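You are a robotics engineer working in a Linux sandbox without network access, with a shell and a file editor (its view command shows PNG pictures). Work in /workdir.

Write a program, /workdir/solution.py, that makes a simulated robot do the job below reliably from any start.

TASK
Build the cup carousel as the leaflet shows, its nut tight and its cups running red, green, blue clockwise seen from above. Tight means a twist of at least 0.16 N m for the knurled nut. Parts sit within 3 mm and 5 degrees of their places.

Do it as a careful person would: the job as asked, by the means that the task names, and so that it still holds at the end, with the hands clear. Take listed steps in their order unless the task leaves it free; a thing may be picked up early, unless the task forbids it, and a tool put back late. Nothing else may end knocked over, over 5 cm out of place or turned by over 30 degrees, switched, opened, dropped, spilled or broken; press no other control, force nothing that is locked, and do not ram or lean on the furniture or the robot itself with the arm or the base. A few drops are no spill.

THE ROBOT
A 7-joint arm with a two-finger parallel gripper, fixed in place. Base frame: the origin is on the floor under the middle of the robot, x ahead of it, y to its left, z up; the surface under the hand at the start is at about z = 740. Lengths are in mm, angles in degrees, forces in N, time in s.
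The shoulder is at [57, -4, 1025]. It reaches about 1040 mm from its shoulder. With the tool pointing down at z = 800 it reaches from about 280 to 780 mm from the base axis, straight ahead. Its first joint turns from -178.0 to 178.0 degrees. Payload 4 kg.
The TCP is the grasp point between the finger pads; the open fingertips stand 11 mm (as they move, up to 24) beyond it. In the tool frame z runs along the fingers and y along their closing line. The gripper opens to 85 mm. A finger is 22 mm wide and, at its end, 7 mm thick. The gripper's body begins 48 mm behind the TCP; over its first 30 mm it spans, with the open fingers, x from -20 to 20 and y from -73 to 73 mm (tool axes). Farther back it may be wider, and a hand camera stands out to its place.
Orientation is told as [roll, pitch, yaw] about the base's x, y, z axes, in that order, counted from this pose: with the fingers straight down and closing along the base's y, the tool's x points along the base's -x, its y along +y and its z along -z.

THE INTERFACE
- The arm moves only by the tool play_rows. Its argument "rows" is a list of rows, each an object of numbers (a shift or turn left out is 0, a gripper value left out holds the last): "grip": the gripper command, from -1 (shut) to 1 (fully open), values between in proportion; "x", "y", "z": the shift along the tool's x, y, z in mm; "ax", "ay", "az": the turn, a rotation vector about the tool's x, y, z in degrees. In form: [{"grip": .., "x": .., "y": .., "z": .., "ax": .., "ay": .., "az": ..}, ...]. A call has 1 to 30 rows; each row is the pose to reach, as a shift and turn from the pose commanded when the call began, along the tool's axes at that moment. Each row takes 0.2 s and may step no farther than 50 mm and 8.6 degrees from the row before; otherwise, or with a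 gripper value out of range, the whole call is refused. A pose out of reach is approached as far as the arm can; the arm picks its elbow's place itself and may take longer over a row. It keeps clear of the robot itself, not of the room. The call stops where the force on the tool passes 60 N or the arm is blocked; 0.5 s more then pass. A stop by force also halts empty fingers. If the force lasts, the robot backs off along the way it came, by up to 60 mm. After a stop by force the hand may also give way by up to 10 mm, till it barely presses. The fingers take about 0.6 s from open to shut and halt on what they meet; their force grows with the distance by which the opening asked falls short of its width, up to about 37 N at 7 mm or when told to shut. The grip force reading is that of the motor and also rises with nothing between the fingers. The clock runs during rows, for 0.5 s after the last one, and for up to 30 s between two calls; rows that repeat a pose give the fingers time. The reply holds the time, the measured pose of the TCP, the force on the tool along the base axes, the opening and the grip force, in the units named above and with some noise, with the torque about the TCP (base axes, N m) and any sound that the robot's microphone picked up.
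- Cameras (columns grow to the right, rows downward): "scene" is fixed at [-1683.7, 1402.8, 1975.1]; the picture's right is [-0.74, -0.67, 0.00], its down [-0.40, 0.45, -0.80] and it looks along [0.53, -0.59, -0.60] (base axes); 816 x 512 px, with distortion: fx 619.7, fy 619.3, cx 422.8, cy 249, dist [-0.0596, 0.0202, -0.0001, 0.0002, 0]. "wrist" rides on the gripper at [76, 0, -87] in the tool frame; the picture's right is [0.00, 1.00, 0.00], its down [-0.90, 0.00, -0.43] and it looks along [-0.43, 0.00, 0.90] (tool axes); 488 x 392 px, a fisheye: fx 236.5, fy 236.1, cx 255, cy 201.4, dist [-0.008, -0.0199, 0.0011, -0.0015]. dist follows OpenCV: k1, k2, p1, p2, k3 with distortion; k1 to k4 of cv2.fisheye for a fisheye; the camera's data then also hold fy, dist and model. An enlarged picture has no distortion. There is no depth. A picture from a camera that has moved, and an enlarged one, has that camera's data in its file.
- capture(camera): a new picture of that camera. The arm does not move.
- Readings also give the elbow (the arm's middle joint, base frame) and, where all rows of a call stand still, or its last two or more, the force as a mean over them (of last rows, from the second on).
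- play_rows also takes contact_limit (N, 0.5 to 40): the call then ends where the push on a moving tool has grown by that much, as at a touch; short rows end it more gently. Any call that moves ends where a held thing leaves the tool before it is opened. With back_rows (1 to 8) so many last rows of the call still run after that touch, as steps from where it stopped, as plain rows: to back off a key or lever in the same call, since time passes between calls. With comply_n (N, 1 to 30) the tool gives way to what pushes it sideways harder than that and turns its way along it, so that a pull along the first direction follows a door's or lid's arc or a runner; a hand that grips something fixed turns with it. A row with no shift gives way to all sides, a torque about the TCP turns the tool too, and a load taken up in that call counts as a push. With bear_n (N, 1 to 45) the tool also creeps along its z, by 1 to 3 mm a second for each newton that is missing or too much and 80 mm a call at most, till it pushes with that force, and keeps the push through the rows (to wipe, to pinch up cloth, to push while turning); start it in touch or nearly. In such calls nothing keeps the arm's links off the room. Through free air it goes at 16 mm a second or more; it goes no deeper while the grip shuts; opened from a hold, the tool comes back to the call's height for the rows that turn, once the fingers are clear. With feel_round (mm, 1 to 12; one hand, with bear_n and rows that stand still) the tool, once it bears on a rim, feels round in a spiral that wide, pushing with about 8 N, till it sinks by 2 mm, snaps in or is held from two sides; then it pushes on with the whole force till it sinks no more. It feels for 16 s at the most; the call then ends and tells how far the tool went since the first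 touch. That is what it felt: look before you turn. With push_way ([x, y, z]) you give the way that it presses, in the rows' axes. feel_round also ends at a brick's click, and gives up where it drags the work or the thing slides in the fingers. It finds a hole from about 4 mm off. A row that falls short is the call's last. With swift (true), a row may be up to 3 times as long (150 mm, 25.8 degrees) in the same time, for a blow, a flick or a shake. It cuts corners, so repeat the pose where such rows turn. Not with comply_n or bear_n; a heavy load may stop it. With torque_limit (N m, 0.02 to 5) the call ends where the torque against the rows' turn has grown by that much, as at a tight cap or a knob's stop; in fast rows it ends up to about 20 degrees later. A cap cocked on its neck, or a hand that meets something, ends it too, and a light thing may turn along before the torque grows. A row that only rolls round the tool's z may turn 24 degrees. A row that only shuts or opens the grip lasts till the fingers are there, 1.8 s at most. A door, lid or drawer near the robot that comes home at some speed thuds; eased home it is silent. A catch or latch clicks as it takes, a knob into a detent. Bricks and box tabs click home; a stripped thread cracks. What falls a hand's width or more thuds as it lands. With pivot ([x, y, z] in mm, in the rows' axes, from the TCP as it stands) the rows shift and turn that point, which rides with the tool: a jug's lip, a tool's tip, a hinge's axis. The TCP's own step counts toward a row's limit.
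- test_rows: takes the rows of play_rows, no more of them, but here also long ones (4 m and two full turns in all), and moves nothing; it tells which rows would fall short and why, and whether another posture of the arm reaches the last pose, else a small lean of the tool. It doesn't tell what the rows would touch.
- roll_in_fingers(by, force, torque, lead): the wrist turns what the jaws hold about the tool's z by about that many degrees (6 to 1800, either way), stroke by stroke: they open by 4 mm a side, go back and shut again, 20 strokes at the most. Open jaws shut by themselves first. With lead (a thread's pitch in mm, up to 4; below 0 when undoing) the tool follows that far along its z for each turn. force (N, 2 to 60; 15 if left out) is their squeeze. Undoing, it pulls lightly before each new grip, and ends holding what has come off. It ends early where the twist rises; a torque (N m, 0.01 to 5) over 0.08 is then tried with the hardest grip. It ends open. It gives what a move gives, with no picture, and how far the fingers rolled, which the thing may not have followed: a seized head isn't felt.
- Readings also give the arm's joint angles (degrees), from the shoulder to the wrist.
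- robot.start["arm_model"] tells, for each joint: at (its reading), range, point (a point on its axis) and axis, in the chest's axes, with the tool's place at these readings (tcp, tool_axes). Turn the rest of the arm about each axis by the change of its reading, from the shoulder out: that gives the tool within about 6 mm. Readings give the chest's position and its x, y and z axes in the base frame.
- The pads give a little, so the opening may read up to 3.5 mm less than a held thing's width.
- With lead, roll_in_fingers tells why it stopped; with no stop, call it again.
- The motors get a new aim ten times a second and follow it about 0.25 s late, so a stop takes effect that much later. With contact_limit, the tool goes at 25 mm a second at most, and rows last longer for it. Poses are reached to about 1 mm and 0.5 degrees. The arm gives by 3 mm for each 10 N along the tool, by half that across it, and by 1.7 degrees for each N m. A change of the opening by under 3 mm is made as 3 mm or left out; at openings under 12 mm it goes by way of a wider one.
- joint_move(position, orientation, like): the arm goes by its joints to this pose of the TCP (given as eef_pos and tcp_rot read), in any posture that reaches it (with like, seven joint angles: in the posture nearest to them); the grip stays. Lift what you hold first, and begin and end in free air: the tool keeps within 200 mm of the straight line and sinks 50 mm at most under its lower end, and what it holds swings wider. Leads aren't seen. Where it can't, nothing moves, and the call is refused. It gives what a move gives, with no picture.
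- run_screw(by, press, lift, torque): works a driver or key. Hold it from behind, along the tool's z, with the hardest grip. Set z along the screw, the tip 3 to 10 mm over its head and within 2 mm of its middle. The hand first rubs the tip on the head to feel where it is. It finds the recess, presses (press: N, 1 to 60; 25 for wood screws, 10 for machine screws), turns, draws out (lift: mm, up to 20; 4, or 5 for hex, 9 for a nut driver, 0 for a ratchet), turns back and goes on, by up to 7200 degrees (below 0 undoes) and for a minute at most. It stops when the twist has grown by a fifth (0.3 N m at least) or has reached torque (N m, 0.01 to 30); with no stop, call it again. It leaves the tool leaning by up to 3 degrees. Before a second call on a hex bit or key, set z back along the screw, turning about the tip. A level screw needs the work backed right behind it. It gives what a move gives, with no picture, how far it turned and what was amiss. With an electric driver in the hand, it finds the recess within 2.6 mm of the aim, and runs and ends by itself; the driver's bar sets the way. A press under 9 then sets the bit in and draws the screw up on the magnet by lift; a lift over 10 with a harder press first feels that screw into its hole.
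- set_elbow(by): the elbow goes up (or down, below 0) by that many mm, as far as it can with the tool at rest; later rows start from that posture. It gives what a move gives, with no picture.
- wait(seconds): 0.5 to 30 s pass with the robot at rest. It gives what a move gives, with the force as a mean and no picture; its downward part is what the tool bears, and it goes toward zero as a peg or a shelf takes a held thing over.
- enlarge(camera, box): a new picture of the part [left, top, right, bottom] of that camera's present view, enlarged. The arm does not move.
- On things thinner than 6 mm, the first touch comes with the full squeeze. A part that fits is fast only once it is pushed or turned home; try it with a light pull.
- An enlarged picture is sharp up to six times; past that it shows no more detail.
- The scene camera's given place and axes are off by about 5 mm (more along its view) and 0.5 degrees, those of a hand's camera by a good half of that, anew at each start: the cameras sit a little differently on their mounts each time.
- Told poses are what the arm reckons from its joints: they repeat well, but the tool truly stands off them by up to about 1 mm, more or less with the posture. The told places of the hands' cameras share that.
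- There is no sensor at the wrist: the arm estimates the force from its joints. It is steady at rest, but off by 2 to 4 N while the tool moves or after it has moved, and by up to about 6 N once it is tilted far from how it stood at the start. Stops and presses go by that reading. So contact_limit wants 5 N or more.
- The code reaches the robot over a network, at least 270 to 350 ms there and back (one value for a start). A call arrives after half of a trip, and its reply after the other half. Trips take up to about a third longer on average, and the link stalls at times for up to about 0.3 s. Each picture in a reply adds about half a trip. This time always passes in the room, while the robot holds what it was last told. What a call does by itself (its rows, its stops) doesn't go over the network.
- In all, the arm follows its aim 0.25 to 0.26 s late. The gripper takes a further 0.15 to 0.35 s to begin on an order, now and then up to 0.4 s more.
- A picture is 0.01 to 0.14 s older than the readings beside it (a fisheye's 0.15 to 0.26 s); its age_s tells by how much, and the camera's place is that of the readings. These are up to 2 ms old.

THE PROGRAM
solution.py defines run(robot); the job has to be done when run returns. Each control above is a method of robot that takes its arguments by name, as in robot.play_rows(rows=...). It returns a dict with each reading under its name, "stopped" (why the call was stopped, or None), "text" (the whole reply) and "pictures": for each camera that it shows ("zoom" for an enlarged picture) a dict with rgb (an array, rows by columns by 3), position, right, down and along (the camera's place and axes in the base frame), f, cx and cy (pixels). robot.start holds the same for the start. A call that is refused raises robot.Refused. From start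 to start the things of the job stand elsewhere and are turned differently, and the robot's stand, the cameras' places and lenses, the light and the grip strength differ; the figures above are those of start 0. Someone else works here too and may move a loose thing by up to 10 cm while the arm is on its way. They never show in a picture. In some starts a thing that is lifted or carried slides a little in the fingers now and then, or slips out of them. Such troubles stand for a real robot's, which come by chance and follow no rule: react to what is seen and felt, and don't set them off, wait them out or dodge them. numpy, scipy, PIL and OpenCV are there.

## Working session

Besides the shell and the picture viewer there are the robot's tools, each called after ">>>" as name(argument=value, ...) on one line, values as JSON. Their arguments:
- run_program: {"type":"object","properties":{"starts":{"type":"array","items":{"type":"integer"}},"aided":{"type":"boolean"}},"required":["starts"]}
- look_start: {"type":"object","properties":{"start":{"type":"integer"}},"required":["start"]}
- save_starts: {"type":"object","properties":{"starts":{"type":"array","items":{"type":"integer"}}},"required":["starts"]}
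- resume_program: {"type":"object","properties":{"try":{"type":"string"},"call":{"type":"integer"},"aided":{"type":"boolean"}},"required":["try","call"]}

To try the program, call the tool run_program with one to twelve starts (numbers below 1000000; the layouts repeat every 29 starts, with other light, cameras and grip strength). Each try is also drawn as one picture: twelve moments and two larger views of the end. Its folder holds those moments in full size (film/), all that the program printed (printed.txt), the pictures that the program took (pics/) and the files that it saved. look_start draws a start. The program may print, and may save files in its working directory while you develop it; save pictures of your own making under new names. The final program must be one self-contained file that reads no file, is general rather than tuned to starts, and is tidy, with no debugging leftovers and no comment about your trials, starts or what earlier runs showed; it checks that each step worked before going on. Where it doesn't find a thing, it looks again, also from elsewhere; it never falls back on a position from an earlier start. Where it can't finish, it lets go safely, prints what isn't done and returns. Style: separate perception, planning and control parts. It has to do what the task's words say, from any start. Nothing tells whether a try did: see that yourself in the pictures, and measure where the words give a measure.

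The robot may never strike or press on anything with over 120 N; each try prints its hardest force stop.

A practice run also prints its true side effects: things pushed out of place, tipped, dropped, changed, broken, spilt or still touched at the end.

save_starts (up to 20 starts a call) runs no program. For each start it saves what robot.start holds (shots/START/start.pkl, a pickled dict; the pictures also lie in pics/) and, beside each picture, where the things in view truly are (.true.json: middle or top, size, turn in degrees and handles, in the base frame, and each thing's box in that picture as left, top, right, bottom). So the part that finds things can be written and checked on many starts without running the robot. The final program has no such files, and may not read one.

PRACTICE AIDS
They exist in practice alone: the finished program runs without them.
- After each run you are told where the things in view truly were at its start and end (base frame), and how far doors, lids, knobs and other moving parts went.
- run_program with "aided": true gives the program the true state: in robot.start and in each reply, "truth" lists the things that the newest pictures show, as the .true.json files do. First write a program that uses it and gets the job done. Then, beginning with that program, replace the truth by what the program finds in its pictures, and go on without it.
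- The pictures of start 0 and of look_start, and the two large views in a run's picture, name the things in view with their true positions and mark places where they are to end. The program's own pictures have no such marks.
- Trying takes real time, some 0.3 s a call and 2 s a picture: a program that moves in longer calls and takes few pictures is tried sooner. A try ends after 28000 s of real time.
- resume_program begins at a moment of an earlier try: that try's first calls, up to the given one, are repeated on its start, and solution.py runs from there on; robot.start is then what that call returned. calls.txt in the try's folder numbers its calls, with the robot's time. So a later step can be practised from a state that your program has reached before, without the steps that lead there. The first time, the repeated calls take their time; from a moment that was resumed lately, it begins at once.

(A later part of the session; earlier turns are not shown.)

View /tmp/m.png

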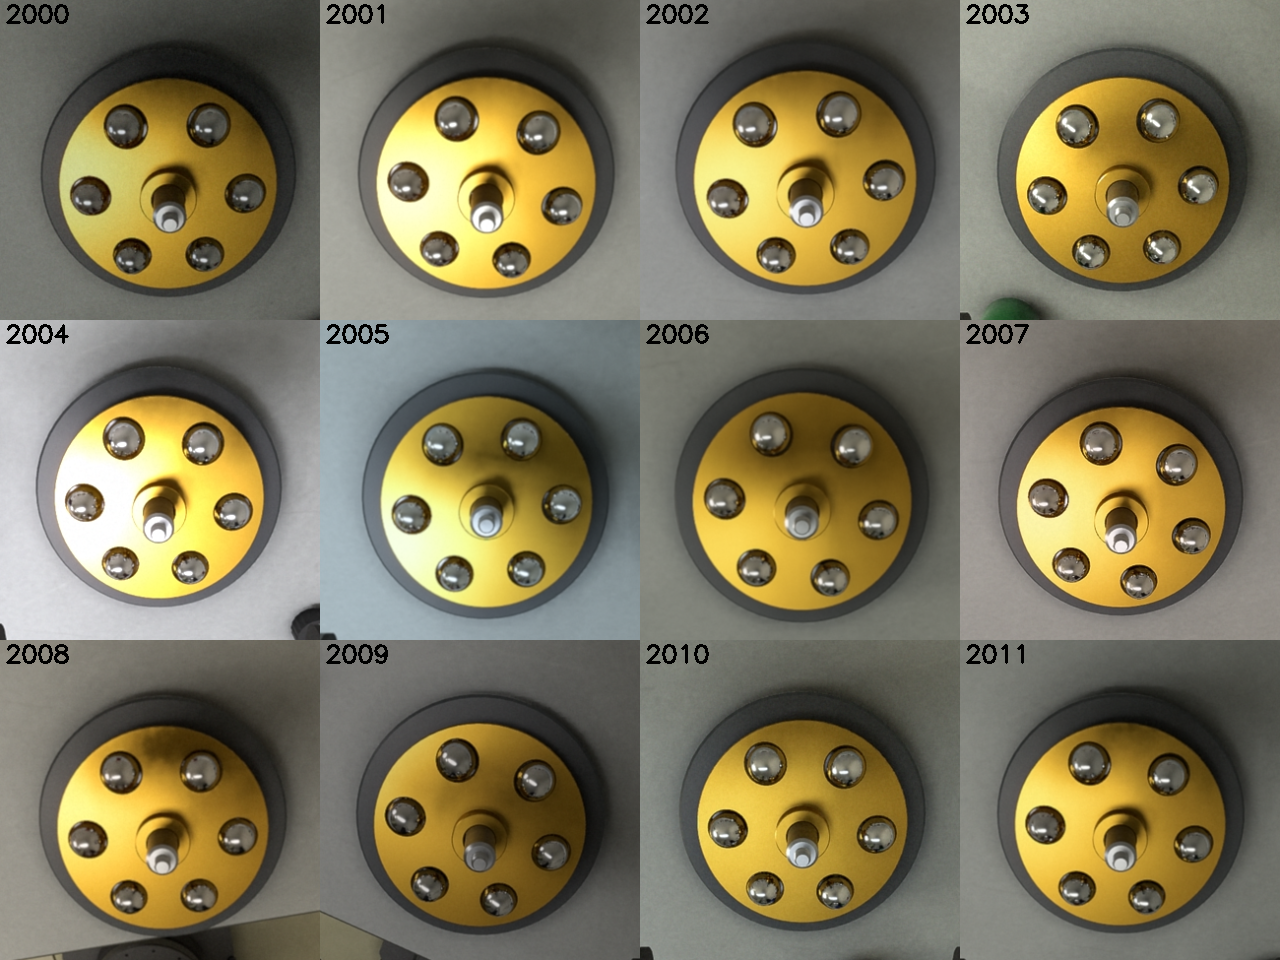

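>>> run_program(starts=[2012,2013,2014,2015,2016,2017,2018,2019,2020,2021,2022,2023], aided=false)

```text
start 2012: the program ran to its end; ended at 792 s after 306 calls; force stops 0; side effects: none; picture: runs/035_start2012/film.png
truly, at the start (base frame, mm): carousel base middle [632.0, 150.0, 775.0], turned -45.0 degrees; ball cage middle [510.0, 48.0, 748.0], turned 142.0 degrees; bearing ball middle [406.0, 240.0, 761.0], turned -39.0 degrees; bearing ball middle [439.0, 214.0, 761.0], turned -39.0 degrees; bearing ball middle [471.0, 187.0, 761.0], turned -39.0 degrees; bearing ball middle [433.0, 273.0, 761.0], turned -39.0 degrees; bearing ball middle [465.0, 246.0, 761.0], turned -39.0 degrees; bearing ball middle [498.0, 219.0, 761.0], turned -39.0 degrees; turntable middle [852.0, 1.0, 752.0], turned 71.0 degrees; sorting cup middle [680.0, 312.0, 762.0], turned 76.0 degrees; sorting cup middle [668.0, -104.0, 762.0], turned 177.0 degrees; sorting cup middle [529.0, 395.0, 762.0], turned 175.0 degrees; knurled nut middle [716.0, -171.0, 748.0], turned -46.0 degrees
truly, at the end (base frame, mm): carousel base middle [632.0, 151.0, 775.0], turned -45.0 degrees; ball cage middle [632.0, 151.0, 768.0], turned -165.0 degrees; turntable middle [631.0, 151.0, 789.0], turned 117.0 degrees; sorting cup middle [681.0, 177.0, 803.0], turned 65.0 degrees; sorting cup middle [628.0, 94.0, 803.0], turned -120.0 degrees; sorting cup middle [585.0, 181.0, 803.0], turned 119.0 degrees; knurled nut middle [631.0, 151.0, 810.0], turned 173.0 degrees; ball rest middle [453.0, 230.0, 747.0], turned -39.0 degrees; leaflet middle [896.0, 343.0, 873.0], turned -41.0 degrees
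The carousel is built.

start 2013: the program ran to its end; ended at 762 s after 296 calls; force stops 0; side effects: none; picture: runs/035_start2013/film.png
truly, at the start (base frame, mm): carousel base middle [526.0, 522.0, 775.0], turned -53.0 degrees; ball cage middle [279.0, 765.0, 748.0], turned -57.0 degrees; bearing ball middle [314.0, 607.0, 761.0], turned -52.0 degrees; bearing ball middle [340.0, 573.0, 761.0], turned -52.0 degrees; bearing ball middle [365.0, 540.0, 761.0], turned -52.0 degrees; bearing ball middle [347.0, 632.0, 761.0], turned -52.0 degrees; bearing ball middle [373.0, 599.0, 761.0], turned -52.0 degrees; bearing ball middle [398.0, 566.0, 761.0], turned -52.0 degrees; turntable middle [678.0, 272.0, 752.0], turned 115.0 degrees; sorting cup middle [362.0, 359.0, 762.0], turned -140.0 degrees; sorting cup middle [509.0, 214.0, 762.0], turned 104.0 degrees; sorting cup middle [310.0, 471.0, 762.0], turned 28.0 degrees; knurled nut middle [509.0, 361.0, 748.0], turned 39.0 degrees; ball rest middle [356.0, 586.0, 747.0], turned -52.0 degrees
truly, at the end (base frame, mm): carousel base middle [526.0, 522.0, 775.0], turned -53.0 degrees; ball cage middle [526.0, 522.0, 768.0], turned -85.0 degrees; turntable middle [526.0, 522.0, 789.0], turned 139.0 degrees; sorting cup middle [563.0, 565.0, 803.0], turned 175.0 degrees; sorting cup middle [544.0, 469.0, 803.0], turned -163.0 degrees; sorting cup middle [472.0, 533.0, 803.0], turned -56.0 degrees; knurled nut middle [526.0, 522.0, 810.0], turned -131.0 degrees; ball rest middle [358.0, 587.0, 747.0], turned -52.0 degrees; leaflet middle [713.0, 706.0, 873.0], turned -33.0 degrees
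The carousel is built.

start 2014: the program ran to its end; ended at 858 s after 333 calls; force stops 0; side effects: none; picture: runs/035_start2014/film.png
truly, at the start (base frame, mm): carousel base middle [599.0, 386.0, 775.0], turned -111.0 degrees; ball cage middle [434.0, 586.0, 748.0], turned 99.0 degrees; bearing ball middle [242.0, 442.0, 761.0], turned -23.0 degrees; bearing ball middle [281.0, 425.0, 761.0], turned -23.0 degrees; bearing ball middle [319.0, 409.0, 761.0], turned -23.0 degrees; bearing ball middle [258.0, 481.0, 761.0], turned -23.0 degrees; bearing ball middle [297.0, 464.0, 761.0], turned -23.0 degrees; bearing ball middle [336.0, 448.0, 761.0], turned -23.0 degrees; turntable middle [760.0, 214.0, 752.0], turned 141.0 degrees; sorting cup middle [574.0, 177.0, 762.0], turned -112.0 degrees; sorting cup middle [721.0, 55.0, 762.0], turned 42.0 degrees; sorting cup middle [293.0, 744.0, 762.0], turned 160.0 degrees; knurled nut middle [477.0, 200.0, 748.0], turned 92.0 degrees; ball rest middle [289.0, 445.0, 747.0], turned -23.0 degrees; white plug middle [158.0, 639.0, 747.0], turned -45.0 degrees; blue plug middle [124.0, 676.0, 747.0], turned -45.0 degrees
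truly, at the end (base frame, mm): carousel base middle [599.0, 386.0, 775.0], turned -111.0 degrees; ball cage middle [599.0, 387.0, 768.0], turned 70.0 degrees; turntable middle [600.0, 387.0, 789.0], turned 160.0 degrees; sorting cup middle [619.0, 440.0, 803.0], turned -43.0 degrees; sorting cup middle [636.0, 343.0, 803.0], turned 22.0 degrees; sorting cup middle [545.0, 377.0, 803.0], turned 121.0 degrees; knurled nut middle [599.0, 387.0, 810.0], turned -67.0 degrees; leaflet middle [715.0, 672.0, 873.0], turned -52.0 degrees; ball rest middle [291.0, 446.0, 747.0], turned -23.0 degrees
Trying again: a part slipped out of the fingers.
The carousel is built.

start 2015: the program ran to its end; ended at 776 s after 297 calls; force stops 0; side effects: none; picture: runs/035_start2015/film.png
truly, at the start (base frame, mm): carousel base middle [547.0, 490.0, 775.0], turned -75.0 degrees; ball cage middle [403.0, 712.0, 748.0], turned 142.0 degrees; bearing ball middle [260.0, 474.0, 761.0], turned -32.0 degrees; bearing ball middle [296.0, 451.0, 761.0], turned -32.0 degrees; bearing ball middle [331.0, 429.0, 761.0], turned -32.0 degrees; bearing ball middle [283.0, 509.0, 761.0], turned -32.0 degrees; bearing ball middle [318.0, 487.0, 761.0], turned -32.0 degrees; bearing ball middle [354.0, 464.0, 761.0], turned -32.0 degrees; turntable middle [798.0, 202.0, 752.0], turned -76.0 degrees; sorting cup middle [666.0, 82.0, 762.0], turned 180.0 degrees; sorting cup middle [509.0, 265.0, 762.0], turned 125.0 degrees; sorting cup middle [237.0, 660.0, 762.0], turned 6.0 degrees; knurled nut middle [695.0, 319.0, 748.0], turned 38.0 degrees
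truly, at the end (base frame, mm): carousel base middle [547.0, 490.0, 775.0], turned -75.0 degrees; turntable middle [547.0, 490.0, 789.0], turned -46.0 degrees; sorting cup middle [534.0, 545.0, 803.0], turned -124.0 degrees; sorting cup middle [601.0, 475.0, 803.0], turned 166.0 degrees; sorting cup middle [507.0, 452.0, 803.0], turned -24.0 degrees; knurled nut middle [547.0, 490.0, 810.0], turned -124.0 degrees; ball rest middle [307.0, 469.0, 747.0], turned -32.0 degrees; leaflet middle [758.0, 692.0, 873.0], turned -42.0 degrees
The carousel is built.

start 2016: the program ran to its end; ended at 782 s after 311 calls; force stops 0; side effects: none; picture: runs/035_start2016/film.png
truly, at the start (base frame, mm): carousel base middle [599.0, 492.0, 775.0], turned 131.0 degrees; ball cage middle [409.0, 707.0, 748.0], turned 177.0 degrees; bearing ball middle [337.0, 410.0, 761.0], turned -49.0 degrees; bearing ball middle [364.0, 379.0, 761.0], turned -49.0 degrees; bearing ball middle [392.0, 347.0, 761.0], turned -49.0 degrees; bearing ball middle [369.0, 438.0, 761.0], turned -49.0 degrees; bearing ball middle [396.0, 406.0, 761.0], turned -49.0 degrees; bearing ball middle [424.0, 374.0, 761.0], turned -49.0 degrees; turntable middle [704.0, 304.0, 752.0], turned -138.0 degrees; sorting cup middle [524.0, 269.0, 762.0], turned 129.0 degrees; sorting cup middle [720.0, 132.0, 762.0], turned -93.0 degrees; sorting cup middle [257.0, 612.0, 762.0], turned 57.0 degrees; knurled nut middle [488.0, 425.0, 748.0], turned 83.0 degrees; ball rest middle [380.0, 392.0, 747.0], turned -49.0 degrees
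truly, at the end (base frame, mm): carousel base middle [591.0, 449.0, 775.0], turned 132.0 degrees; turntable middle [591.0, 449.0, 789.0], turned -123.0 degrees; sorting cup middle [640.0, 475.0, 803.0], turned 168.0 degrees; sorting cup middle [588.0, 393.0, 803.0], turned -38.0 degrees; sorting cup middle [544.0, 479.0, 803.0], turned -15.0 degrees; knurled nut middle [591.0, 449.0, 810.0], turned -128.0 degrees; ball rest middle [381.0, 392.0, 747.0], turned -49.0 degrees; leaflet middle [812.0, 611.0, 873.0], turned -59.0 degrees
The carousel is built.

start 2017: the program ran to its end; ended at 812 s after 327 calls; force stops 0; side effects: none; picture: runs/035_start2017/film.png
truly, at the start (base frame, mm): carousel base middle [505.0, 333.0, 775.0], turned -124.0 degrees; ball cage middle [428.0, 541.0, 748.0], turned -61.0 degrees; bearing ball middle [307.0, 285.0, 761.0], turned -49.0 degrees; bearing ball middle [334.0, 253.0, 761.0], turned -49.0 degrees; bearing ball middle [362.0, 221.0, 761.0], turned -49.0 degrees; bearing ball middle [339.0, 312.0, 761.0], turned -49.0 degrees; bearing ball middle [366.0, 280.0, 761.0], turned -49.0 degrees; bearing ball middle [394.0, 248.0, 761.0], turned -49.0 degrees; turntable middle [715.0, 153.0, 752.0], turned -52.0 degrees; sorting cup middle [605.0, 55.0, 762.0], turned 69.0 degrees; sorting cup middle [528.0, 101.0, 762.0], turned 88.0 degrees; sorting cup middle [378.0, 665.0, 762.0], turned -93.0 degrees; knurled nut middle [650.0, -20.0, 748.0], turned 92.0 degrees
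truly, at the end (base frame, mm): carousel base middle [505.0, 333.0, 775.0], turned -124.0 degrees; ball cage middle [505.0, 333.0, 768.0], turned -64.0 degrees; turntable middle [505.0, 333.0, 789.0], turned -30.0 degrees; sorting cup middle [560.0, 333.0, 803.0], turned 142.0 degrees; sorting cup middle [476.0, 284.0, 803.0], turned 80.0 degrees; sorting cup middle [476.0, 382.0, 803.0], turned -70.0 degrees; knurled nut middle [505.0, 333.0, 810.0], turned -51.0 degrees; ball rest middle [350.0, 267.0, 747.0], turned -49.0 degrees; leaflet middle [814.0, 460.0, 873.0], turned -46.0 degrees
Trying again: a part slipped out of the fingers.
The carousel is built.

start 2018: the program ran to its end; ended at 765 s after 300 calls; force stops 0; side effects: none; picture: runs/035_start2018/film.png
truly, at the start (base frame, mm): carousel base middle [453.0, 390.0, 775.0], turned 12.0 degrees; ball cage middle [383.0, 640.0, 748.0], turned -45.0 degrees; bearing ball middle [231.0, 521.0, 761.0], turned -70.0 degrees; bearing ball middle [245.0, 481.0, 761.0], turned -70.0 degrees; bearing ball middle [260.0, 442.0, 761.0], turned -70.0 degrees; bearing ball middle [270.0, 535.0, 761.0], turned -70.0 degrees; bearing ball middle [285.0, 496.0, 761.0], turned -70.0 degrees; bearing ball middle [299.0, 457.0, 761.0], turned -70.0 degrees; turntable middle [663.0, 212.0, 752.0], turned -111.0 degrees; sorting cup middle [406.0, 231.0, 762.0], turned 87.0 degrees; sorting cup middle [248.0, 706.0, 762.0], turned -83.0 degrees; knurled nut middle [607.0, 473.0, 748.0], turned -93.0 degrees; white plug middle [123.0, 674.0, 747.0], turned -45.0 degrees; ball rest middle [265.0, 489.0, 747.0], turned -70.0 degrees; blue plug middle [89.0, 711.0, 747.0], turned -45.0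 degrees
truly, at the end (base frame, mm): carousel base middle [453.0, 391.0, 775.0], turned 12.0 degrees; turntable middle [453.0, 391.0, 789.0], turned -85.0 degrees; sorting cup middle [476.0, 441.0, 803.0], turned 54.0 degrees; sorting cup middle [485.0, 345.0, 803.0], turned -39.0 degrees; sorting cup middle [397.0, 386.0, 803.0], turned -79.0 degrees; knurled nut middle [452.0, 390.0, 810.0], turned 94.0 degrees; ball rest middle [266.0, 489.0, 747.0], turned -70.0 degrees; leaflet middle [752.0, 581.0, 873.0], turned -57.0 degrees
The carousel is built.

start 2019: the program ran to its end; ended at 772 s after 308 calls; force stops 0; side effects: none; picture: runs/035_start2019/film.png
truly, at the start (base frame, mm): carousel base middle [587.0, 308.0, 775.0], turned 161.0 degrees; ball cage middle [390.0, 576.0, 748.0], turned 82.0 degrees; bearing ball middle [351.0, 253.0, 761.0], turned -38.0 degrees; bearing ball middle [384.0, 227.0, 761.0], turned -38.0 degrees; bearing ball middle [417.0, 201.0, 761.0], turned -38.0 degrees; bearing ball middle [377.0, 286.0, 761.0], turned -38.0 degrees; bearing ball middle [410.0, 260.0, 761.0], turned -38.0 degrees; bearing ball middle [443.0, 234.0, 761.0], turned -38.0 degrees; turntable middle [808.0, 97.0, 752.0], turned -48.0 degrees; sorting cup middle [621.0, 80.0, 762.0], turned -119.0 degrees; sorting cup middle [557.0, 128.0, 762.0], turned -110.0 degrees; sorting cup middle [296.0, 336.0, 762.0], turned -154.0 degrees; knurled nut middle [577.0, -3.0, 748.0], turned 120.0 degrees; ball rest middle [397.0, 244.0, 747.0], turned -38.0 degrees; leaflet middle [736.0, 517.0, 873.0], turned -43.0 degrees
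truly, at the end (base frame, mm): carousel base middle [587.0, 308.0, 775.0], turned 161.0 degrees; ball cage middle [587.0, 309.0, 768.0], turned 53.0 degrees; turntable middle [587.0, 308.0, 789.0], turned -26.0 degrees; sorting cup middle [642.0, 312.0, 803.0], turned -55.0 degrees; sorting cup middle [563.0, 257.0, 803.0], turned -143.0 degrees; sorting cup middle [556.0, 354.0, 803.0], turned -174.0 degrees; knurled nut middle [587.0, 308.0, 810.0], turned -26.0 degrees; leaflet middle [736.0, 517.0, 873.0], turned -43.0 degrees; ball rest middle [398.0, 244.0, 747.0], turned -38.0 degrees
The carousel is built.

start 2020: the program ran to its end; ended at 749 s after 298 calls; force stops 0; side effects: none; picture: runs/035_start2020/film.png
truly, at the start (base frame, mm): carousel base middle [455.0, 469.0, 775.0], turned -45.0 degrees; ball cage middle [332.0, 674.0, 748.0], turned -49.0 degrees; bearing ball middle [194.0, 558.0, 761.0], turned -48.0 degrees; bearing ball middle [222.0, 527.0, 761.0], turned -48.0 degrees; bearing ball middle [250.0, 496.0, 761.0], turned -48.0 degrees; bearing ball middle [226.0, 586.0, 761.0], turned -48.0 degrees; bearing ball middle [254.0, 555.0, 761.0], turned -48.0 degrees; bearing ball middle [282.0, 523.0, 761.0], turned -48.0 degrees; turntable middle [618.0, 342.0, 752.0], turned -34.0 degrees; sorting cup middle [560.0, 172.0, 762.0], turned 176.0 degrees; sorting cup middle [574.0, 511.0, 762.0], turned -149.0 degrees; sorting cup middle [299.0, 433.0, 762.0], turned -44.0 degrees; knurled nut middle [508.0, 258.0, 748.0], turned 16.0 degrees; ball rest middle [238.0, 541.0, 747.0], turned -48.0 degrees; white plug middle [87.0, 710.0, 747.0], turned -45.0 degrees; blue plug middle [53.0, 746.0,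 747.0], turned -45.0 degrees
truly, at the end (base frame, mm): carousel base middle [455.0, 469.0, 775.0], turned -45.0 degrees; ball cage middle [454.0, 469.0, 768.0], turned -68.0 degrees; turntable middle [455.0, 469.0, 789.0], turned -17.0 degrees; sorting cup middle [509.0, 481.0, 803.0], turned -111.0 degrees; sorting cup middle [438.0, 416.0, 803.0], turned -131.0 degrees; sorting cup middle [416.0, 510.0, 803.0], turned -50.0 degrees; knurled nut middle [455.0, 469.0, 810.0], turned -144.0 degrees; ball rest middle [238.0, 541.0, 747.0], turned -49.0 degrees; leaflet middle [755.0, 577.0, 873.0], turned -38.0 degrees
The carousel is built.

start 2021: the program ran to its end; ended at 750 s after 297 calls; force stops 0; side effects: none; picture: runs/035_start2021/film.png
truly, at the start (base frame, mm): carousel base middle [476.0, 274.0, 775.0], turned -119.0 degrees; ball cage middle [542.0, 470.0, 748.0], turned 149.0 degrees; bearing ball middle [321.0, 461.0, 761.0], turned -59.0 degrees; bearing ball middle [343.0, 425.0, 761.0], turned -59.0 degrees; bearing ball middle [365.0, 390.0, 761.0], turned -59.0 degrees; bearing ball middle [357.0, 483.0, 761.0], turned -59.0 degrees; bearing ball middle [379.0, 447.0, 761.0], turned -59.0 degrees; bearing ball middle [401.0, 411.0, 761.0], turned -59.0 degrees; turntable middle [789.0, 189.0, 752.0], turned 49.0 degrees; sorting cup middle [588.0, 341.0, 762.0], turned 38.0 degrees; sorting cup middle [599.0, 68.0, 762.0], turned 145.0 degrees; sorting cup middle [489.0, 655.0, 762.0], turned 42.0 degrees; knurled nut middle [671.0, 278.0, 748.0], turned -109.0 degrees; ball rest middle [361.0, 436.0, 747.0], turned -59.0 degrees; white plug middle [193.0, 604.0, 747.0], turned -45.0 degrees;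 blue plug middle [159.0, 640.0, 747.0], turned -45.0 degrees
truly, at the end (base frame, mm): carousel base middle [476.0, 274.0, 775.0], turned -119.0 degrees; turntable middle [476.0, 274.0, 789.0], turned 98.0 degrees; sorting cup middle [531.0, 282.0, 803.0], turned 36.0 degrees; sorting cup middle [456.0, 222.0, 803.0], turned -134.0 degrees; sorting cup middle [441.0, 318.0, 803.0], turned 70.0 degrees; knurled nut middle [476.0, 274.0, 810.0], turned 84.0 degrees; ball rest middle [362.0, 437.0, 747.0], turned -59.0 degrees
The carousel is built.

start 2022: the program ran to its end; ended at 764 s after 299 calls; force stops 0; side effects: none; picture: runs/035_start2022/film.png
truly, at the start (base frame, mm): carousel base middle [504.0, 332.0, 775.0], turned -145.0 degrees; ball cage middle [412.0, 550.0, 748.0], turned 28.0 degrees; bearing ball middle [273.0, 400.0, 761.0], turned -36.0 degrees; bearing ball middle [307.0, 376.0, 761.0], turned -36.0 degrees; bearing ball middle [341.0, 351.0, 761.0], turned -36.0 degrees; bearing ball middle [297.0, 435.0, 761.0], turned -36.0 degrees; bearing ball middle [331.0, 410.0, 761.0], turned -36.0 degrees; bearing ball middle [366.0, 386.0, 761.0], turned -36.0 degrees; turntable middle [685.0, 165.0, 752.0], turned 81.0 degrees; sorting cup middle [432.0, 181.0, 762.0], turned 53.0 degrees; sorting cup middle [525.0, 72.0, 762.0], turned 153.0 degrees; sorting cup middle [279.0, 288.0, 762.0], turned 129.0 degrees; knurled nut middle [609.0, -2.0, 748.0], turned -11.0 degrees; white plug middle [158.0, 568.0, 747.0], turned -45.0 degrees; blue plug middle [124.0, 605.0, 747.0], turned -45.0 degrees; ball rest middle [319.0, 393.0, 747.0], turned -36.0 degrees
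truly, at the end (base frame, mm): carousel base middle [504.0, 332.0, 775.0], turned -145.0 degrees; turntable middle [504.0, 332.0, 789.0], turned 105.0 degrees; sorting cup middle [558.0, 347.0, 803.0], turned 18.0 degrees; sorting cup middle [489.0, 278.0, 803.0], turned -123.0 degrees; sorting cup middle [464.0, 372.0, 803.0], turned -151.0 degrees; knurled nut middle [504.0, 333.0, 810.0], turned -153.0 degrees; ball rest middle [319.0, 393.0, 747.0], turned -36.0 degrees; leaflet middle [770.0, 522.0, 873.0], turned -33.0 degrees
The carousel is built.

start 2023: the program ran to its end; ended at 817 s after 322 calls; force stops 0; side effects: none; picture: runs/035_start2023/film.png
truly, at the start (base frame, mm): carousel base middle [502.0, 455.0, 775.0], turned -133.0 degrees; ball cage middle [326.0, 584.0, 748.0], turned -142.0 degrees; bearing ball middle [308.0, 401.0, 761.0], turned -42.0 degrees; bearing ball middle [339.0, 372.0, 761.0], turned -42.0 degrees; bearing ball middle [370.0, 344.0, 761.0], turned -42.0 degrees; bearing ball middle [336.0, 432.0, 761.0], turned -42.0 degrees; bearing ball middle [367.0, 403.0, 761.0], turned -42.0 degrees; bearing ball middle [398.0, 375.0, 761.0], turned -42.0 degrees; turntable middle [693.0, 177.0, 752.0], turned -46.0 degrees; sorting cup middle [738.0, 11.0, 762.0], turned -136.0 degrees; sorting cup middle [580.0, 275.0, 762.0], turned 70.0 degrees; sorting cup middle [247.0, 462.0, 762.0], turned -53.0 degrees; knurled nut middle [430.0, 283.0, 748.0], turned 98.0 degrees
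truly, at the end (base frame, mm): carousel base middle [502.0, 455.0, 775.0], turned -133.0 degrees; ball cage middle [503.0, 455.0, 768.0], turned -170.0 degrees; turntable middle [503.0, 455.0, 789.0], turned -16.0 degrees; sorting cup middle [557.0, 469.0, 803.0], turned -100.0 degrees; sorting cup middle [487.0, 402.0, 803.0], turned 85.0 degrees; sorting cup middle [464.0, 496.0, 803.0], turned 19.0 degrees; knurled nut middle [503.0, 455.0, 810.0], turned -73.0 degrees; ball rest middle [353.0, 388.0, 747.0], turned -43.0 degrees; leaflet middle [716.0, 599.0, 873.0], turned -50.0 degrees
Trying again: a part slipped out of the fingers.
The carousel is built.
```

```bash
cd /workdir; cat > dev/seq.py <<'EOF'
import sys,glob,cv2,numpy as np
r=sys.argv[1]; a,b=int(sys.argv[2]),int(sys.argv[3]); size=int(sys.argv[4]) if len(sys.argv)>4 else 130; cols=1500//size
ims=[]
for f in sorted(glob.glob('runs/%s/pics/*zoom*.png'%r))[a:b]:
    im=cv2.resize(cv2.imread(f),(size,size),interpolation=cv2.INTER_AREA); cv2.putText(im,f.split('/')[-1][:3],(2,14),0,0.5,(0,0,255),1); ims.append(im)
while len(ims)%cols: ims.append(ims[0]*0)
cv2.imwrite('/tmp/m.png',np.vstack([np.hstack(ims[i:i+cols]) for i in range(0,len(ims),cols)]))
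EOF
python3 dev/seq.py 034_start2004 10 200 125
```

```text
(no output)
```

View /tmp/m.png

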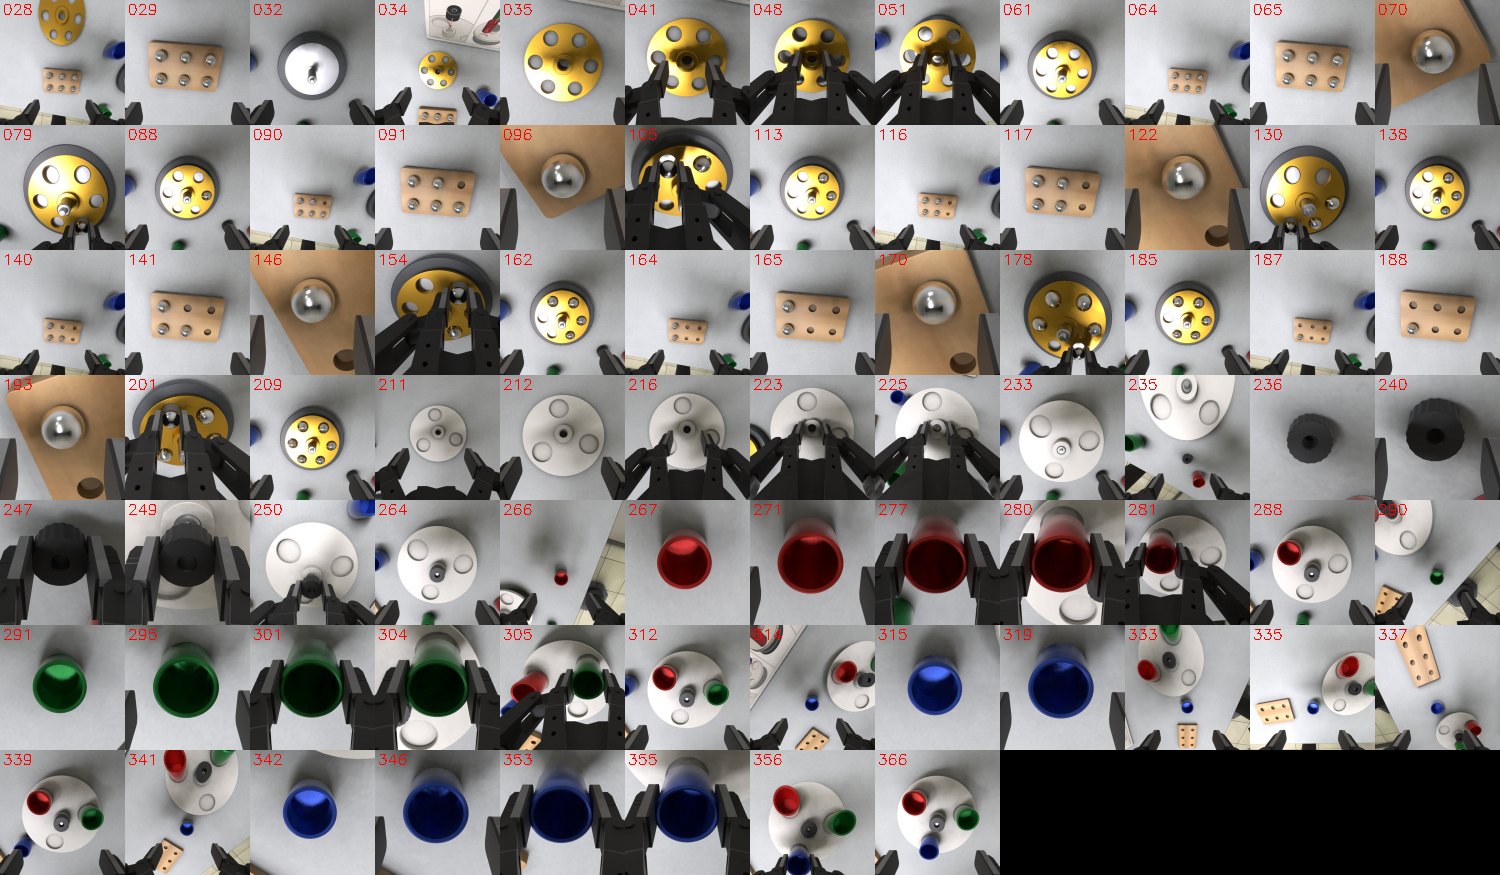

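>>> run_program(starts=[2024,2025,2026,2027,2028,2029,2030,2031,2032,2033,2034,2035], aided=false)

```text
start 2024: the program ran to its end; ended at 790 s after 306 calls; force stops 0; side effects: none; picture: runs/036_start2024/film.png
truly, at the start (base frame, mm): carousel base middle [532.0, 454.0, 775.0], turned -56.0 degrees; ball cage middle [374.0, 636.0, 748.0], turned -63.0 degrees; bearing ball middle [211.0, 476.0, 761.0], turned -48.0 degrees; bearing ball middle [239.0, 445.0, 761.0], turned -48.0 degrees; bearing ball middle [267.0, 414.0, 761.0], turned -48.0 degrees; bearing ball middle [242.0, 504.0, 761.0], turned -48.0 degrees; bearing ball middle [270.0, 473.0, 761.0], turned -48.0 degrees; bearing ball middle [298.0, 442.0, 761.0], turned -48.0 degrees; turntable middle [676.0, 275.0, 752.0], turned 27.0 degrees; sorting cup middle [614.0, 57.0, 762.0], turned 108.0 degrees; sorting cup middle [423.0, 237.0, 762.0], turned -134.0 degrees; sorting cup middle [247.0, 785.0, 762.0], turned -37.0 degrees; knurled nut middle [409.0, 303.0, 748.0], turned 122.0 degrees; ball rest middle [255.0, 459.0, 747.0], turned -48.0 degrees; white plug middle [123.0, 674.0, 747.0], turned -45.0 degrees; blue plug middle [89.0, 711.0, 747.0], turned -45.0 degrees
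truly, at the end (base frame, mm): carousel base middle [532.0, 454.0, 775.0], turned -56.0 degrees; ball cage middle [531.0, 454.0, 768.0], turned -83.0 degrees; turntable middle [532.0, 455.0, 789.0], turned 48.0 degrees; sorting cup middle [543.0, 509.0, 803.0], turned -166.0 degrees; sorting cup middle [573.0, 417.0, 803.0], turned -128.0 degrees; sorting cup middle [478.0, 438.0, 803.0], turned -62.0 degrees; knurled nut middle [531.0, 454.0, 810.0], turned -173.0 degrees; leaflet middle [698.0, 658.0, 873.0], turned -46.0 degrees; ball rest middle [255.0, 459.0, 747.0], turned -48.0 degrees
The carousel is built.

start 2025: the program ran to its end; ended at 762 s after 305 calls; force stops 0; side effects: none; picture: runs/036_start2025/film.png
truly, at the start (base frame, mm): carousel base middle [495.0, 395.0, 775.0], turned 157.0 degrees; ball cage middle [424.0, 591.0, 748.0], turned -114.0 degrees; bearing ball middle [248.0, 537.0, 761.0], turned -52.0 degrees; bearing ball middle [274.0, 504.0, 761.0], turned -52.0 degrees; bearing ball middle [300.0, 471.0, 761.0], turned -52.0 degrees; bearing ball middle [281.0, 563.0, 761.0], turned -52.0 degrees; bearing ball middle [307.0, 530.0, 761.0], turned -52.0 degrees; bearing ball middle [333.0, 497.0, 761.0], turned -52.0 degrees; turntable middle [710.0, 278.0, 752.0], turned 76.0 degrees; sorting cup middle [661.0, 91.0, 762.0], turned -66.0 degrees; sorting cup middle [438.0, 254.0, 762.0], turned -159.0 degrees; sorting cup middle [376.0, 740.0, 762.0], turned -20.0 degrees; knurled nut middle [301.0, 322.0, 748.0], turned 172.0 degrees; ball rest middle [290.0, 517.0, 747.0], turned -52.0 degrees
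truly, at the end (base frame, mm): carousel base middle [495.0, 395.0, 775.0], turned 157.0 degrees; ball cage middle [496.0, 395.0, 768.0], turned -131.0 degrees; turntable middle [496.0, 395.0, 789.0], turned 94.0 degrees; sorting cup middle [552.0, 399.0, 803.0], turned -36.0 degrees; sorting cup middle [472.0, 345.0, 803.0], turned -109.0 degrees; sorting cup middle [464.0, 442.0, 803.0], turned 5.0 degrees; knurled nut middle [496.0, 395.0, 810.0], turned -19.0 degrees; ball rest middle [291.0, 517.0, 747.0], turned -52.0 degrees; leaflet middle [744.0, 643.0, 873.0], turned -53.0 degrees
The carousel is built.

start 2026: the program ran to its end; ended at 759 s after 309 calls; force stops 0; side effects: none; picture: runs/036_start2026/film.png
truly, at the start (base frame, mm): carousel base middle [575.0, 468.0, 775.0], turned 51.0 degrees; ball cage middle [475.0, 672.0, 748.0], turned -112.0 degrees; bearing ball middle [314.0, 561.0, 761.0], turned -30.0 degrees; bearing ball middle [350.0, 540.0, 761.0], turned -30.0 degrees; bearing ball middle [387.0, 519.0, 761.0], turned -30.0 degrees; bearing ball middle [335.0, 597.0, 761.0], turned -30.0 degrees; bearing ball middle [371.0, 576.0, 761.0], turned -30.0 degrees; bearing ball middle [408.0, 555.0, 761.0], turned -30.0 degrees; turntable middle [738.0, 318.0, 752.0], turned 46.0 degrees; sorting cup middle [551.0, 274.0, 762.0], turned -31.0 degrees; sorting cup middle [441.0, 378.0, 762.0], turned -47.0 degrees; sorting cup middle [384.0, 786.0, 762.0], turned 97.0 degrees; knurled nut middle [384.0, 420.0, 748.0], turned 21.0 degrees; ball rest middle [361.0, 558.0, 747.0], turned -30.0 degrees
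truly, at the end (base frame, mm): carousel base middle [575.0, 468.0, 775.0], turned 51.0 degrees; turntable middle [575.0, 468.0, 789.0], turned 64.0 degrees; sorting cup middle [572.0, 524.0, 803.0], turned 45.0 degrees; sorting cup middle [625.0, 444.0, 803.0], turned -40.0 degrees; sorting cup middle [529.0, 437.0, 803.0], turned 40.0 degrees; knurled nut middle [575.0, 468.0, 810.0], turned -165.0 degrees; ball rest middle [361.0, 558.0, 747.0], turned -30.0 degrees; leaflet middle [822.0, 687.0, 873.0], turned -54.0 degrees
The carousel is built.

start 2027: the program ran to its end; ended at 786 s after 321 calls; force stops 0; side effects: none; picture: runs/036_start2027/film.png
truly, at the start (base frame, mm): carousel base middle [527.0, 382.0, 775.0], turned 50.0 degrees; ball cage middle [421.0, 614.0, 748.0], turned 67.0 degrees; bearing ball middle [294.0, 359.0, 761.0], turned -36.0 degrees; bearing ball middle [328.0, 335.0, 761.0], turned -36.0 degrees; bearing ball middle [362.0, 310.0, 761.0], turned -36.0 degrees; bearing ball middle [319.0, 393.0, 761.0], turned -36.0 degrees; bearing ball middle [353.0, 369.0, 761.0], turned -36.0 degrees; bearing ball middle [387.0, 344.0, 761.0], turned -36.0 degrees; turntable middle [744.0, 250.0, 752.0], turned -29.0 degrees; sorting cup middle [485.0, 230.0, 762.0], turned 148.0 degrees; sorting cup middle [556.0, 123.0, 762.0], turned 8.0 degrees; sorting cup middle [288.0, 696.0, 762.0], turned 41.0 degrees; knurled nut middle [538.0, 534.0, 748.0], turned 129.0 degrees; ball rest middle [341.0, 352.0, 747.0], turned -36.0 degrees
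truly, at the end (base frame, mm): carousel base middle [527.0, 382.0, 775.0], turned 50.0 degrees; ball cage middle [527.0, 382.0, 768.0], turned 45.0 degrees; turntable middle [527.0, 382.0, 789.0], turned -10.0 degrees; sorting cup middle [579.0, 401.0, 803.0], turned -158.0 degrees; sorting cup middle [517.0, 327.0, 803.0], turned 89.0 degrees; sorting cup middle [483.0, 419.0, 803.0], turned -43.0 degrees; knurled nut middle [527.0, 382.0, 810.0], turned -56.0 degrees; ball rest middle [342.0, 352.0, 747.0], turned -36.0 degrees; leaflet middle [736.0, 617.0, 873.0], turned -41.0 degrees
Trying again: the blue cup has slid in the fingers.
The carousel is built.

start 2028: the program ran to its end; ended at 889 s after 355 calls; force stops 0; side effects: none; picture: runs/036_start2028/film.png
truly, at the start (base frame, mm): carousel base middle [551.0, 451.0, 775.0], turned -54.0 degrees; ball cage middle [421.0, 325.0, 748.0], turned 9.0 degrees; bearing ball middle [333.0, 625.0, 761.0], turned -68.0 degrees; bearing ball middle [349.0, 586.0, 761.0], turned -68.0 degrees; bearing ball middle [365.0, 547.0, 761.0], turned -68.0 degrees; bearing ball middle [372.0, 641.0, 761.0], turned -68.0 degrees; bearing ball middle [388.0, 602.0, 761.0], turned -68.0 degrees; bearing ball middle [403.0, 563.0, 761.0], turned -68.0 degrees; turntable middle [688.0, 292.0, 752.0], turned -48.0 degrees; sorting cup middle [592.0, 155.0, 762.0], turned 168.0 degrees; sorting cup middle [547.0, 232.0, 762.0], turned 66.0 degrees; sorting cup middle [252.0, 497.0, 762.0], turned 68.0 degrees; knurled nut middle [543.0, 613.0, 748.0], turned -7.0 degrees
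truly, at the end (base frame, mm): carousel base middle [551.0, 451.0, 775.0], turned -54.0 degrees; turntable middle [551.0, 451.0, 789.0], turned -23.0 degrees; sorting cup middle [606.0, 457.0, 803.0], turned -120.0 degrees; sorting cup middle [529.0, 399.0, 803.0], turned 126.0 degrees; sorting cup middle [517.0, 495.0, 803.0], turned 150.0 degrees; knurled nut middle [551.0, 451.0, 810.0], turned 127.0 degrees; ball rest middle [368.0, 594.0, 747.0], turned -68.0 degrees; leaflet middle [810.0, 646.0, 873.0], turned -52.0 degrees
Trying again: the blue cup has slid in the fingers.
Trying again: a part slipped out of the fingers.
The carousel is built.

start 2029: the program ran to its end; ended at 793 s after 310 calls; force stops 0; side effects: none; picture: runs/036_start2029/film.png
truly, at the start (base frame, mm): carousel base middle [533.0, 445.0, 775.0], turned -41.0 degrees; ball cage middle [423.0, 606.0, 748.0], turned -33.0 degrees; bearing ball middle [208.0, 509.0, 761.0], turned -35.0 degrees; bearing ball middle [243.0, 485.0, 761.0], turned -35.0 degrees; bearing ball middle [277.0, 461.0, 761.0], turned -35.0 degrees; bearing ball middle [233.0, 544.0, 761.0], turned -35.0 degrees; bearing ball middle [267.0, 519.0, 761.0], turned -35.0 degrees; bearing ball middle [301.0, 495.0, 761.0], turned -35.0 degrees; turntable middle [716.0, 264.0, 752.0], turned -146.0 degrees; sorting cup middle [520.0, 285.0, 762.0], turned 15.0 degrees; sorting cup middle [417.0, 299.0, 762.0], turned 73.0 degrees; sorting cup middle [386.0, 385.0, 762.0], turned -132.0 degrees; knurled nut middle [304.0, 344.0, 748.0], turned -3.0 degrees
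truly, at the end (base frame, mm): carousel base middle [533.0, 445.0, 775.0], turned -41.0 degrees; ball cage middle [532.0, 446.0, 768.0], turned -50.0 degrees; turntable middle [533.0, 446.0, 789.0], turned -125.0 degrees; sorting cup middle [583.0, 469.0, 803.0], turned 68.0 degrees; sorting cup middle [528.0, 390.0, 803.0], turned 120.0 degrees; sorting cup middle [487.0, 478.0, 803.0], turned -134.0 degrees; knurled nut middle [533.0, 446.0, 810.0], turned 166.0 degrees; leaflet middle [678.0, 644.0, 873.0], turned -40.0 degrees; ball rest middle [256.0, 503.0, 747.0], turned -35.0 degrees
The carousel is built.

start 2030: the program ran to its end; ended at 902 s after 365 calls; force stops 0; side effects: none; picture: runs/036_start2030/film.png
truly, at the start (base frame, mm): carousel base middle [577.0, 318.0, 775.0], turned -132.0 degrees; ball cage middle [453.0, 550.0, 748.0], turned -44.0 degrees; bearing ball middle [301.0, 420.0, 761.0], turned -49.0 degrees; bearing ball middle [329.0, 388.0, 761.0], turned -49.0 degrees; bearing ball middle [356.0, 357.0, 761.0], turned -49.0 degrees; bearing ball middle [332.0, 447.0, 761.0], turned -49.0 degrees; bearing ball middle [360.0, 416.0, 761.0], turned -49.0 degrees; bearing ball middle [388.0, 384.0, 761.0], turned -49.0 degrees; turntable middle [729.0, 197.0, 752.0], turned -48.0 degrees; sorting cup middle [477.0, 140.0, 762.0], turned 80.0 degrees; sorting cup middle [566.0, 88.0, 762.0], turned 165.0 degrees; sorting cup middle [430.0, 258.0, 762.0], turned -156.0 degrees; knurled nut middle [299.0, 316.0, 748.0], turned 38.0 degrees; ball rest middle [344.0, 402.0, 747.0], turned -49.0 degrees
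truly, at the end (base frame, mm): carousel base middle [577.0, 318.0, 775.0], turned -132.0 degrees; turntable middle [578.0, 319.0, 789.0], turned -33.0 degrees; sorting cup middle [634.0, 316.0, 803.0], turned 135.0 degrees; sorting cup middle [548.0, 272.0, 803.0], turned -132.0 degrees; sorting cup middle [552.0, 368.0, 803.0], turned 60.0 degrees; knurled nut middle [578.0, 319.0, 810.0], turned 139.0 degrees; leaflet middle [687.0, 586.0, 873.0], turned -47.0 degrees; ball rest middle [346.0, 402.0, 747.0], turned -49.0 degrees
Trying again: the blue cup has slid in the fingers.
Trying again: a part slipped out of the fingers.
The carousel is built.

start 2031: the program ran to its end; ended at 783 s after 308 calls; force stops 0; side effects: none; picture: runs/036_start2031/film.png
truly, at the start (base frame, mm): carousel base middle [558.0, 304.0, 775.0], turned -133.0 degrees; ball cage middle [444.0, 508.0, 748.0], turned 29.0 degrees; bearing ball middle [283.0, 296.0, 761.0], turned -46.0 degrees; bearing ball middle [312.0, 265.0, 761.0], turned -46.0 degrees; bearing ball middle [342.0, 235.0, 761.0], turned -46.0 degrees; bearing ball middle [313.0, 325.0, 761.0], turned -46.0 degrees; bearing ball middle [343.0, 295.0, 761.0], turned -46.0 degrees; bearing ball middle [372.0, 265.0, 761.0], turned -46.0 degrees; turntable middle [745.0, 174.0, 752.0], turned -46.0 degrees; sorting cup middle [621.0, 13.0, 762.0], turned 175.0 degrees; sorting cup middle [433.0, 227.0, 762.0], turned 50.0 degrees; sorting cup middle [229.0, 425.0, 762.0], turned 83.0 degrees; knurled nut middle [487.0, 146.0, 748.0], turned -25.0 degrees; ball rest middle [327.0, 280.0, 747.0], turned -46.0 degrees; leaflet middle [694.0, 597.0, 873.0], turned -43.0 degrees
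truly, at the end (base frame, mm): carousel base middle [558.0, 304.0, 775.0], turned -133.0 degrees; ball cage middle [558.0, 304.0, 768.0], turned 8.0 degrees; turntable middle [558.0, 304.0, 789.0], turned -37.0 degrees; sorting cup middle [613.0, 297.0, 803.0], turned -114.0 degrees; sorting cup middle [524.0, 260.0, 803.0], turned 92.0 degrees; sorting cup middle [536.0, 356.0, 803.0], turned 141.0 degrees; knurled nut middle [558.0, 304.0, 810.0], turned 168.0 degrees; ball rest middle [329.0, 280.0, 747.0], turned -46.0 degrees; leaflet middle [694.0, 597.0, 873.0], turned -43.0 degrees
The carousel is built.

start 2032: the program ran to its end; ended at 803 s after 328 calls; force stops 0; side effects: none; picture: runs/036_start2032/film.png
truly, at the start (base frame, mm): carousel base middle [646.0, -123.0, 775.0], turned -137.0 degrees; ball cage middle [854.0, -32.0, 748.0], turned -121.0 degrees; bearing ball middle [738.0, 99.0, 761.0], turned -121.0 degrees; bearing ball middle [717.0, 63.0, 761.0], turned -121.0 degrees; bearing ball middle [695.0, 27.0, 761.0], turned -121.0 degrees; bearing ball middle [774.0, 77.0, 761.0], turned -121.0 degrees; bearing ball middle [753.0, 41.0, 761.0], turned -121.0 degrees; turntable middle [391.0, -337.0, 752.0], turned -28.0 degrees; sorting cup middle [471.0, -119.0, 762.0], turned -139.0 degrees; sorting cup middle [559.0, -25.0, 762.0], turned -12.0 degrees; sorting cup middle [754.0, 205.0, 762.0], turned 117.0 degrees; knurled nut middle [678.0, -289.0, 748.0], turned 36.0 degrees; leaflet middle [809.0, -414.0, 873.0], turned -144.0 degrees
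truly, at the end (base frame, mm): carousel base middle [646.0, -123.0, 775.0], turned -137.0 degrees; turntable middle [647.0, -123.0, 789.0], turned 51.0 degrees; sorting cup middle [690.0, -157.0, 803.0], turned 177.0 degrees; sorting cup middle [594.0, -143.0, 803.0], turned 25.0 degrees; sorting cup middle [655.0, -67.0, 803.0], turned 139.0 degrees; knurled nut middle [646.0, -123.0, 810.0], turned -129.0 degrees; ball rest middle [735.0, 52.0, 747.0], turned -121.0 degrees; leaflet middle [809.0, -414.0, 873.0], turned -144.0 degrees
Trying again: a part slipped out of the fingers.
The carousel is built.

start 2033: the program ran to its end; ended at 759 s after 305 calls; force stops 0; side effects: none; picture: runs/036_start2033/film.png
truly, at the start (base frame, mm): carousel base middle [591.0, 357.0, 775.0], turned -140.0 degrees; ball cage middle [442.0, 624.0, 748.0], turned -36.0 degrees; bearing ball middle [304.0, 488.0, 761.0], turned -36.0 degrees; bearing ball middle [338.0, 463.0, 761.0], turned -36.0 degrees; bearing ball middle [372.0, 438.0, 761.0], turned -36.0 degrees; bearing ball middle [329.0, 522.0, 761.0], turned -36.0 degrees; bearing ball middle [363.0, 497.0, 761.0], turned -36.0 degrees; bearing ball middle [397.0, 472.0, 761.0], turned -36.0 degrees; turntable middle [885.0, 286.0, 752.0], turned 119.0 degrees; sorting cup middle [602.0, 141.0, 762.0], turned 138.0 degrees; sorting cup middle [434.0, 284.0, 762.0], turned 70.0 degrees; sorting cup middle [527.0, 480.0, 762.0], turned -107.0 degrees; knurled nut middle [573.0, 213.0, 748.0], turned 10.0 degrees
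truly, at the end (base frame, mm): carousel base middle [591.0, 357.0, 775.0], turned -140.0 degrees; ball cage middle [592.0, 357.0, 768.0], turned -61.0 degrees; turntable middle [591.0, 357.0, 789.0], turned 180.0 degrees; sorting cup middle [591.0, 413.0, 803.0], turned -139.0 degrees; sorting cup middle [639.0, 329.0, 803.0], turned 92.0 degrees; sorting cup middle [542.0, 329.0, 803.0], turned -73.0 degrees; knurled nut middle [591.0, 357.0, 810.0], turned 84.0 degrees; leaflet middle [686.0, 659.0, 873.0], turned -41.0 degrees; ball rest middle [350.0, 479.0, 747.0], turned -36.0 degrees
The carousel is built.

start 2034: the program ran to its end; ended at 767 s after 299 calls; force stops 0; side effects: none; picture: runs/036_start2034/film.png
truly, at the start (base frame, mm): carousel base middle [488.0, 556.0, 775.0], turned 133.0 degrees; ball cage middle [363.0, 665.0, 748.0], turned 41.0 degrees; bearing ball middle [186.0, 595.0, 761.0], turned -45.0 degrees; bearing ball middle [216.0, 565.0, 761.0], turned -45.0 degrees; bearing ball middle [245.0, 535.0, 761.0], turned -45.0 degrees; bearing ball middle [216.0, 624.0, 761.0], turned -45.0 degrees; bearing ball middle [245.0, 594.0, 761.0], turned -45.0 degrees; bearing ball middle [275.0, 565.0, 761.0], turned -45.0 degrees; turntable middle [603.0, 317.0, 752.0], turned -146.0 degrees; sorting cup middle [330.0, 441.0, 762.0], turned 121.0 degrees; sorting cup middle [466.0, 236.0, 762.0], turned -125.0 degrees; sorting cup middle [294.0, 361.0, 762.0], turned 178.0 degrees; knurled nut middle [570.0, 470.0, 748.0], turned -138.0 degrees; ball rest middle [231.0, 580.0, 747.0], turned -45.0 degrees
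truly, at the end (base frame, mm): carousel base middle [488.0, 556.0, 775.0], turned 133.0 degrees; ball cage middle [489.0, 556.0, 768.0], turned 27.0 degrees; turntable middle [489.0, 556.0, 789.0], turned -126.0 degrees; sorting cup middle [540.0, 579.0, 803.0], turned 158.0 degrees; sorting cup middle [483.0, 501.0, 803.0], turned -60.0 degrees; sorting cup middle [443.0, 589.0, 803.0], turned 178.0 degrees; knurled nut middle [488.0, 556.0, 810.0], turned 82.0 degrees; leaflet middle [717.0, 649.0, 873.0], turned -55.0 degrees; ball rest middle [231.0, 580.0, 747.0], turned -45.0 degrees
The carousel is built.

start 2035: the program ran to its end; ended at 772 s after 298 calls; force stops 0; side effects: none; picture: runs/036_start2035/film.png
truly, at the start (base frame, mm): carousel base middle [598.0, 437.0, 775.0], turned -45.0 degrees; ball cage middle [530.0, 612.0, 748.0], turned 133.0 degrees; bearing ball middle [327.0, 520.0, 761.0], turned -33.0 degrees; bearing ball middle [362.0, 497.0, 761.0], turned -33.0 degrees; bearing ball middle [397.0, 474.0, 761.0], turned -33.0 degrees; bearing ball middle [350.0, 555.0, 761.0], turned -33.0 degrees; bearing ball middle [385.0, 532.0, 761.0], turned -33.0 degrees; bearing ball middle [420.0, 509.0, 761.0], turned -33.0 degrees; turntable middle [795.0, 282.0, 752.0], turned -24.0 degrees; sorting cup middle [641.0, 109.0, 762.0], turned -40.0 degrees; sorting cup middle [536.0, 255.0, 762.0], turned -44.0 degrees; sorting cup middle [347.0, 668.0, 762.0], turned 108.0 degrees; knurled nut middle [494.0, 303.0, 748.0], turned -43.0 degrees; ball rest middle [373.0, 514.0, 747.0], turned -33.0 degrees; white plug middle [229.0, 639.0, 747.0], turned -45.0 degrees
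truly, at the end (base frame, mm): carousel base middle [598.0, 437.0, 775.0], turned -45.0 degrees; turntable middle [597.0, 438.0, 789.0], turned -6.0 degrees; sorting cup middle [649.0, 461.0, 803.0], turned -13.0 degrees; sorting cup middle [592.0, 382.0, 803.0], turned 23.0 degrees; sorting cup middle [552.0, 470.0, 803.0], turned 40.0 degrees; knurled nut middle [597.0, 437.0, 810.0], turned 142.0 degrees; ball rest middle [375.0, 514.0, 747.0], turned -33.0 degrees; leaflet middle [846.0, 601.0, 873.0], turned -50.0 degrees
The carousel is built.
```

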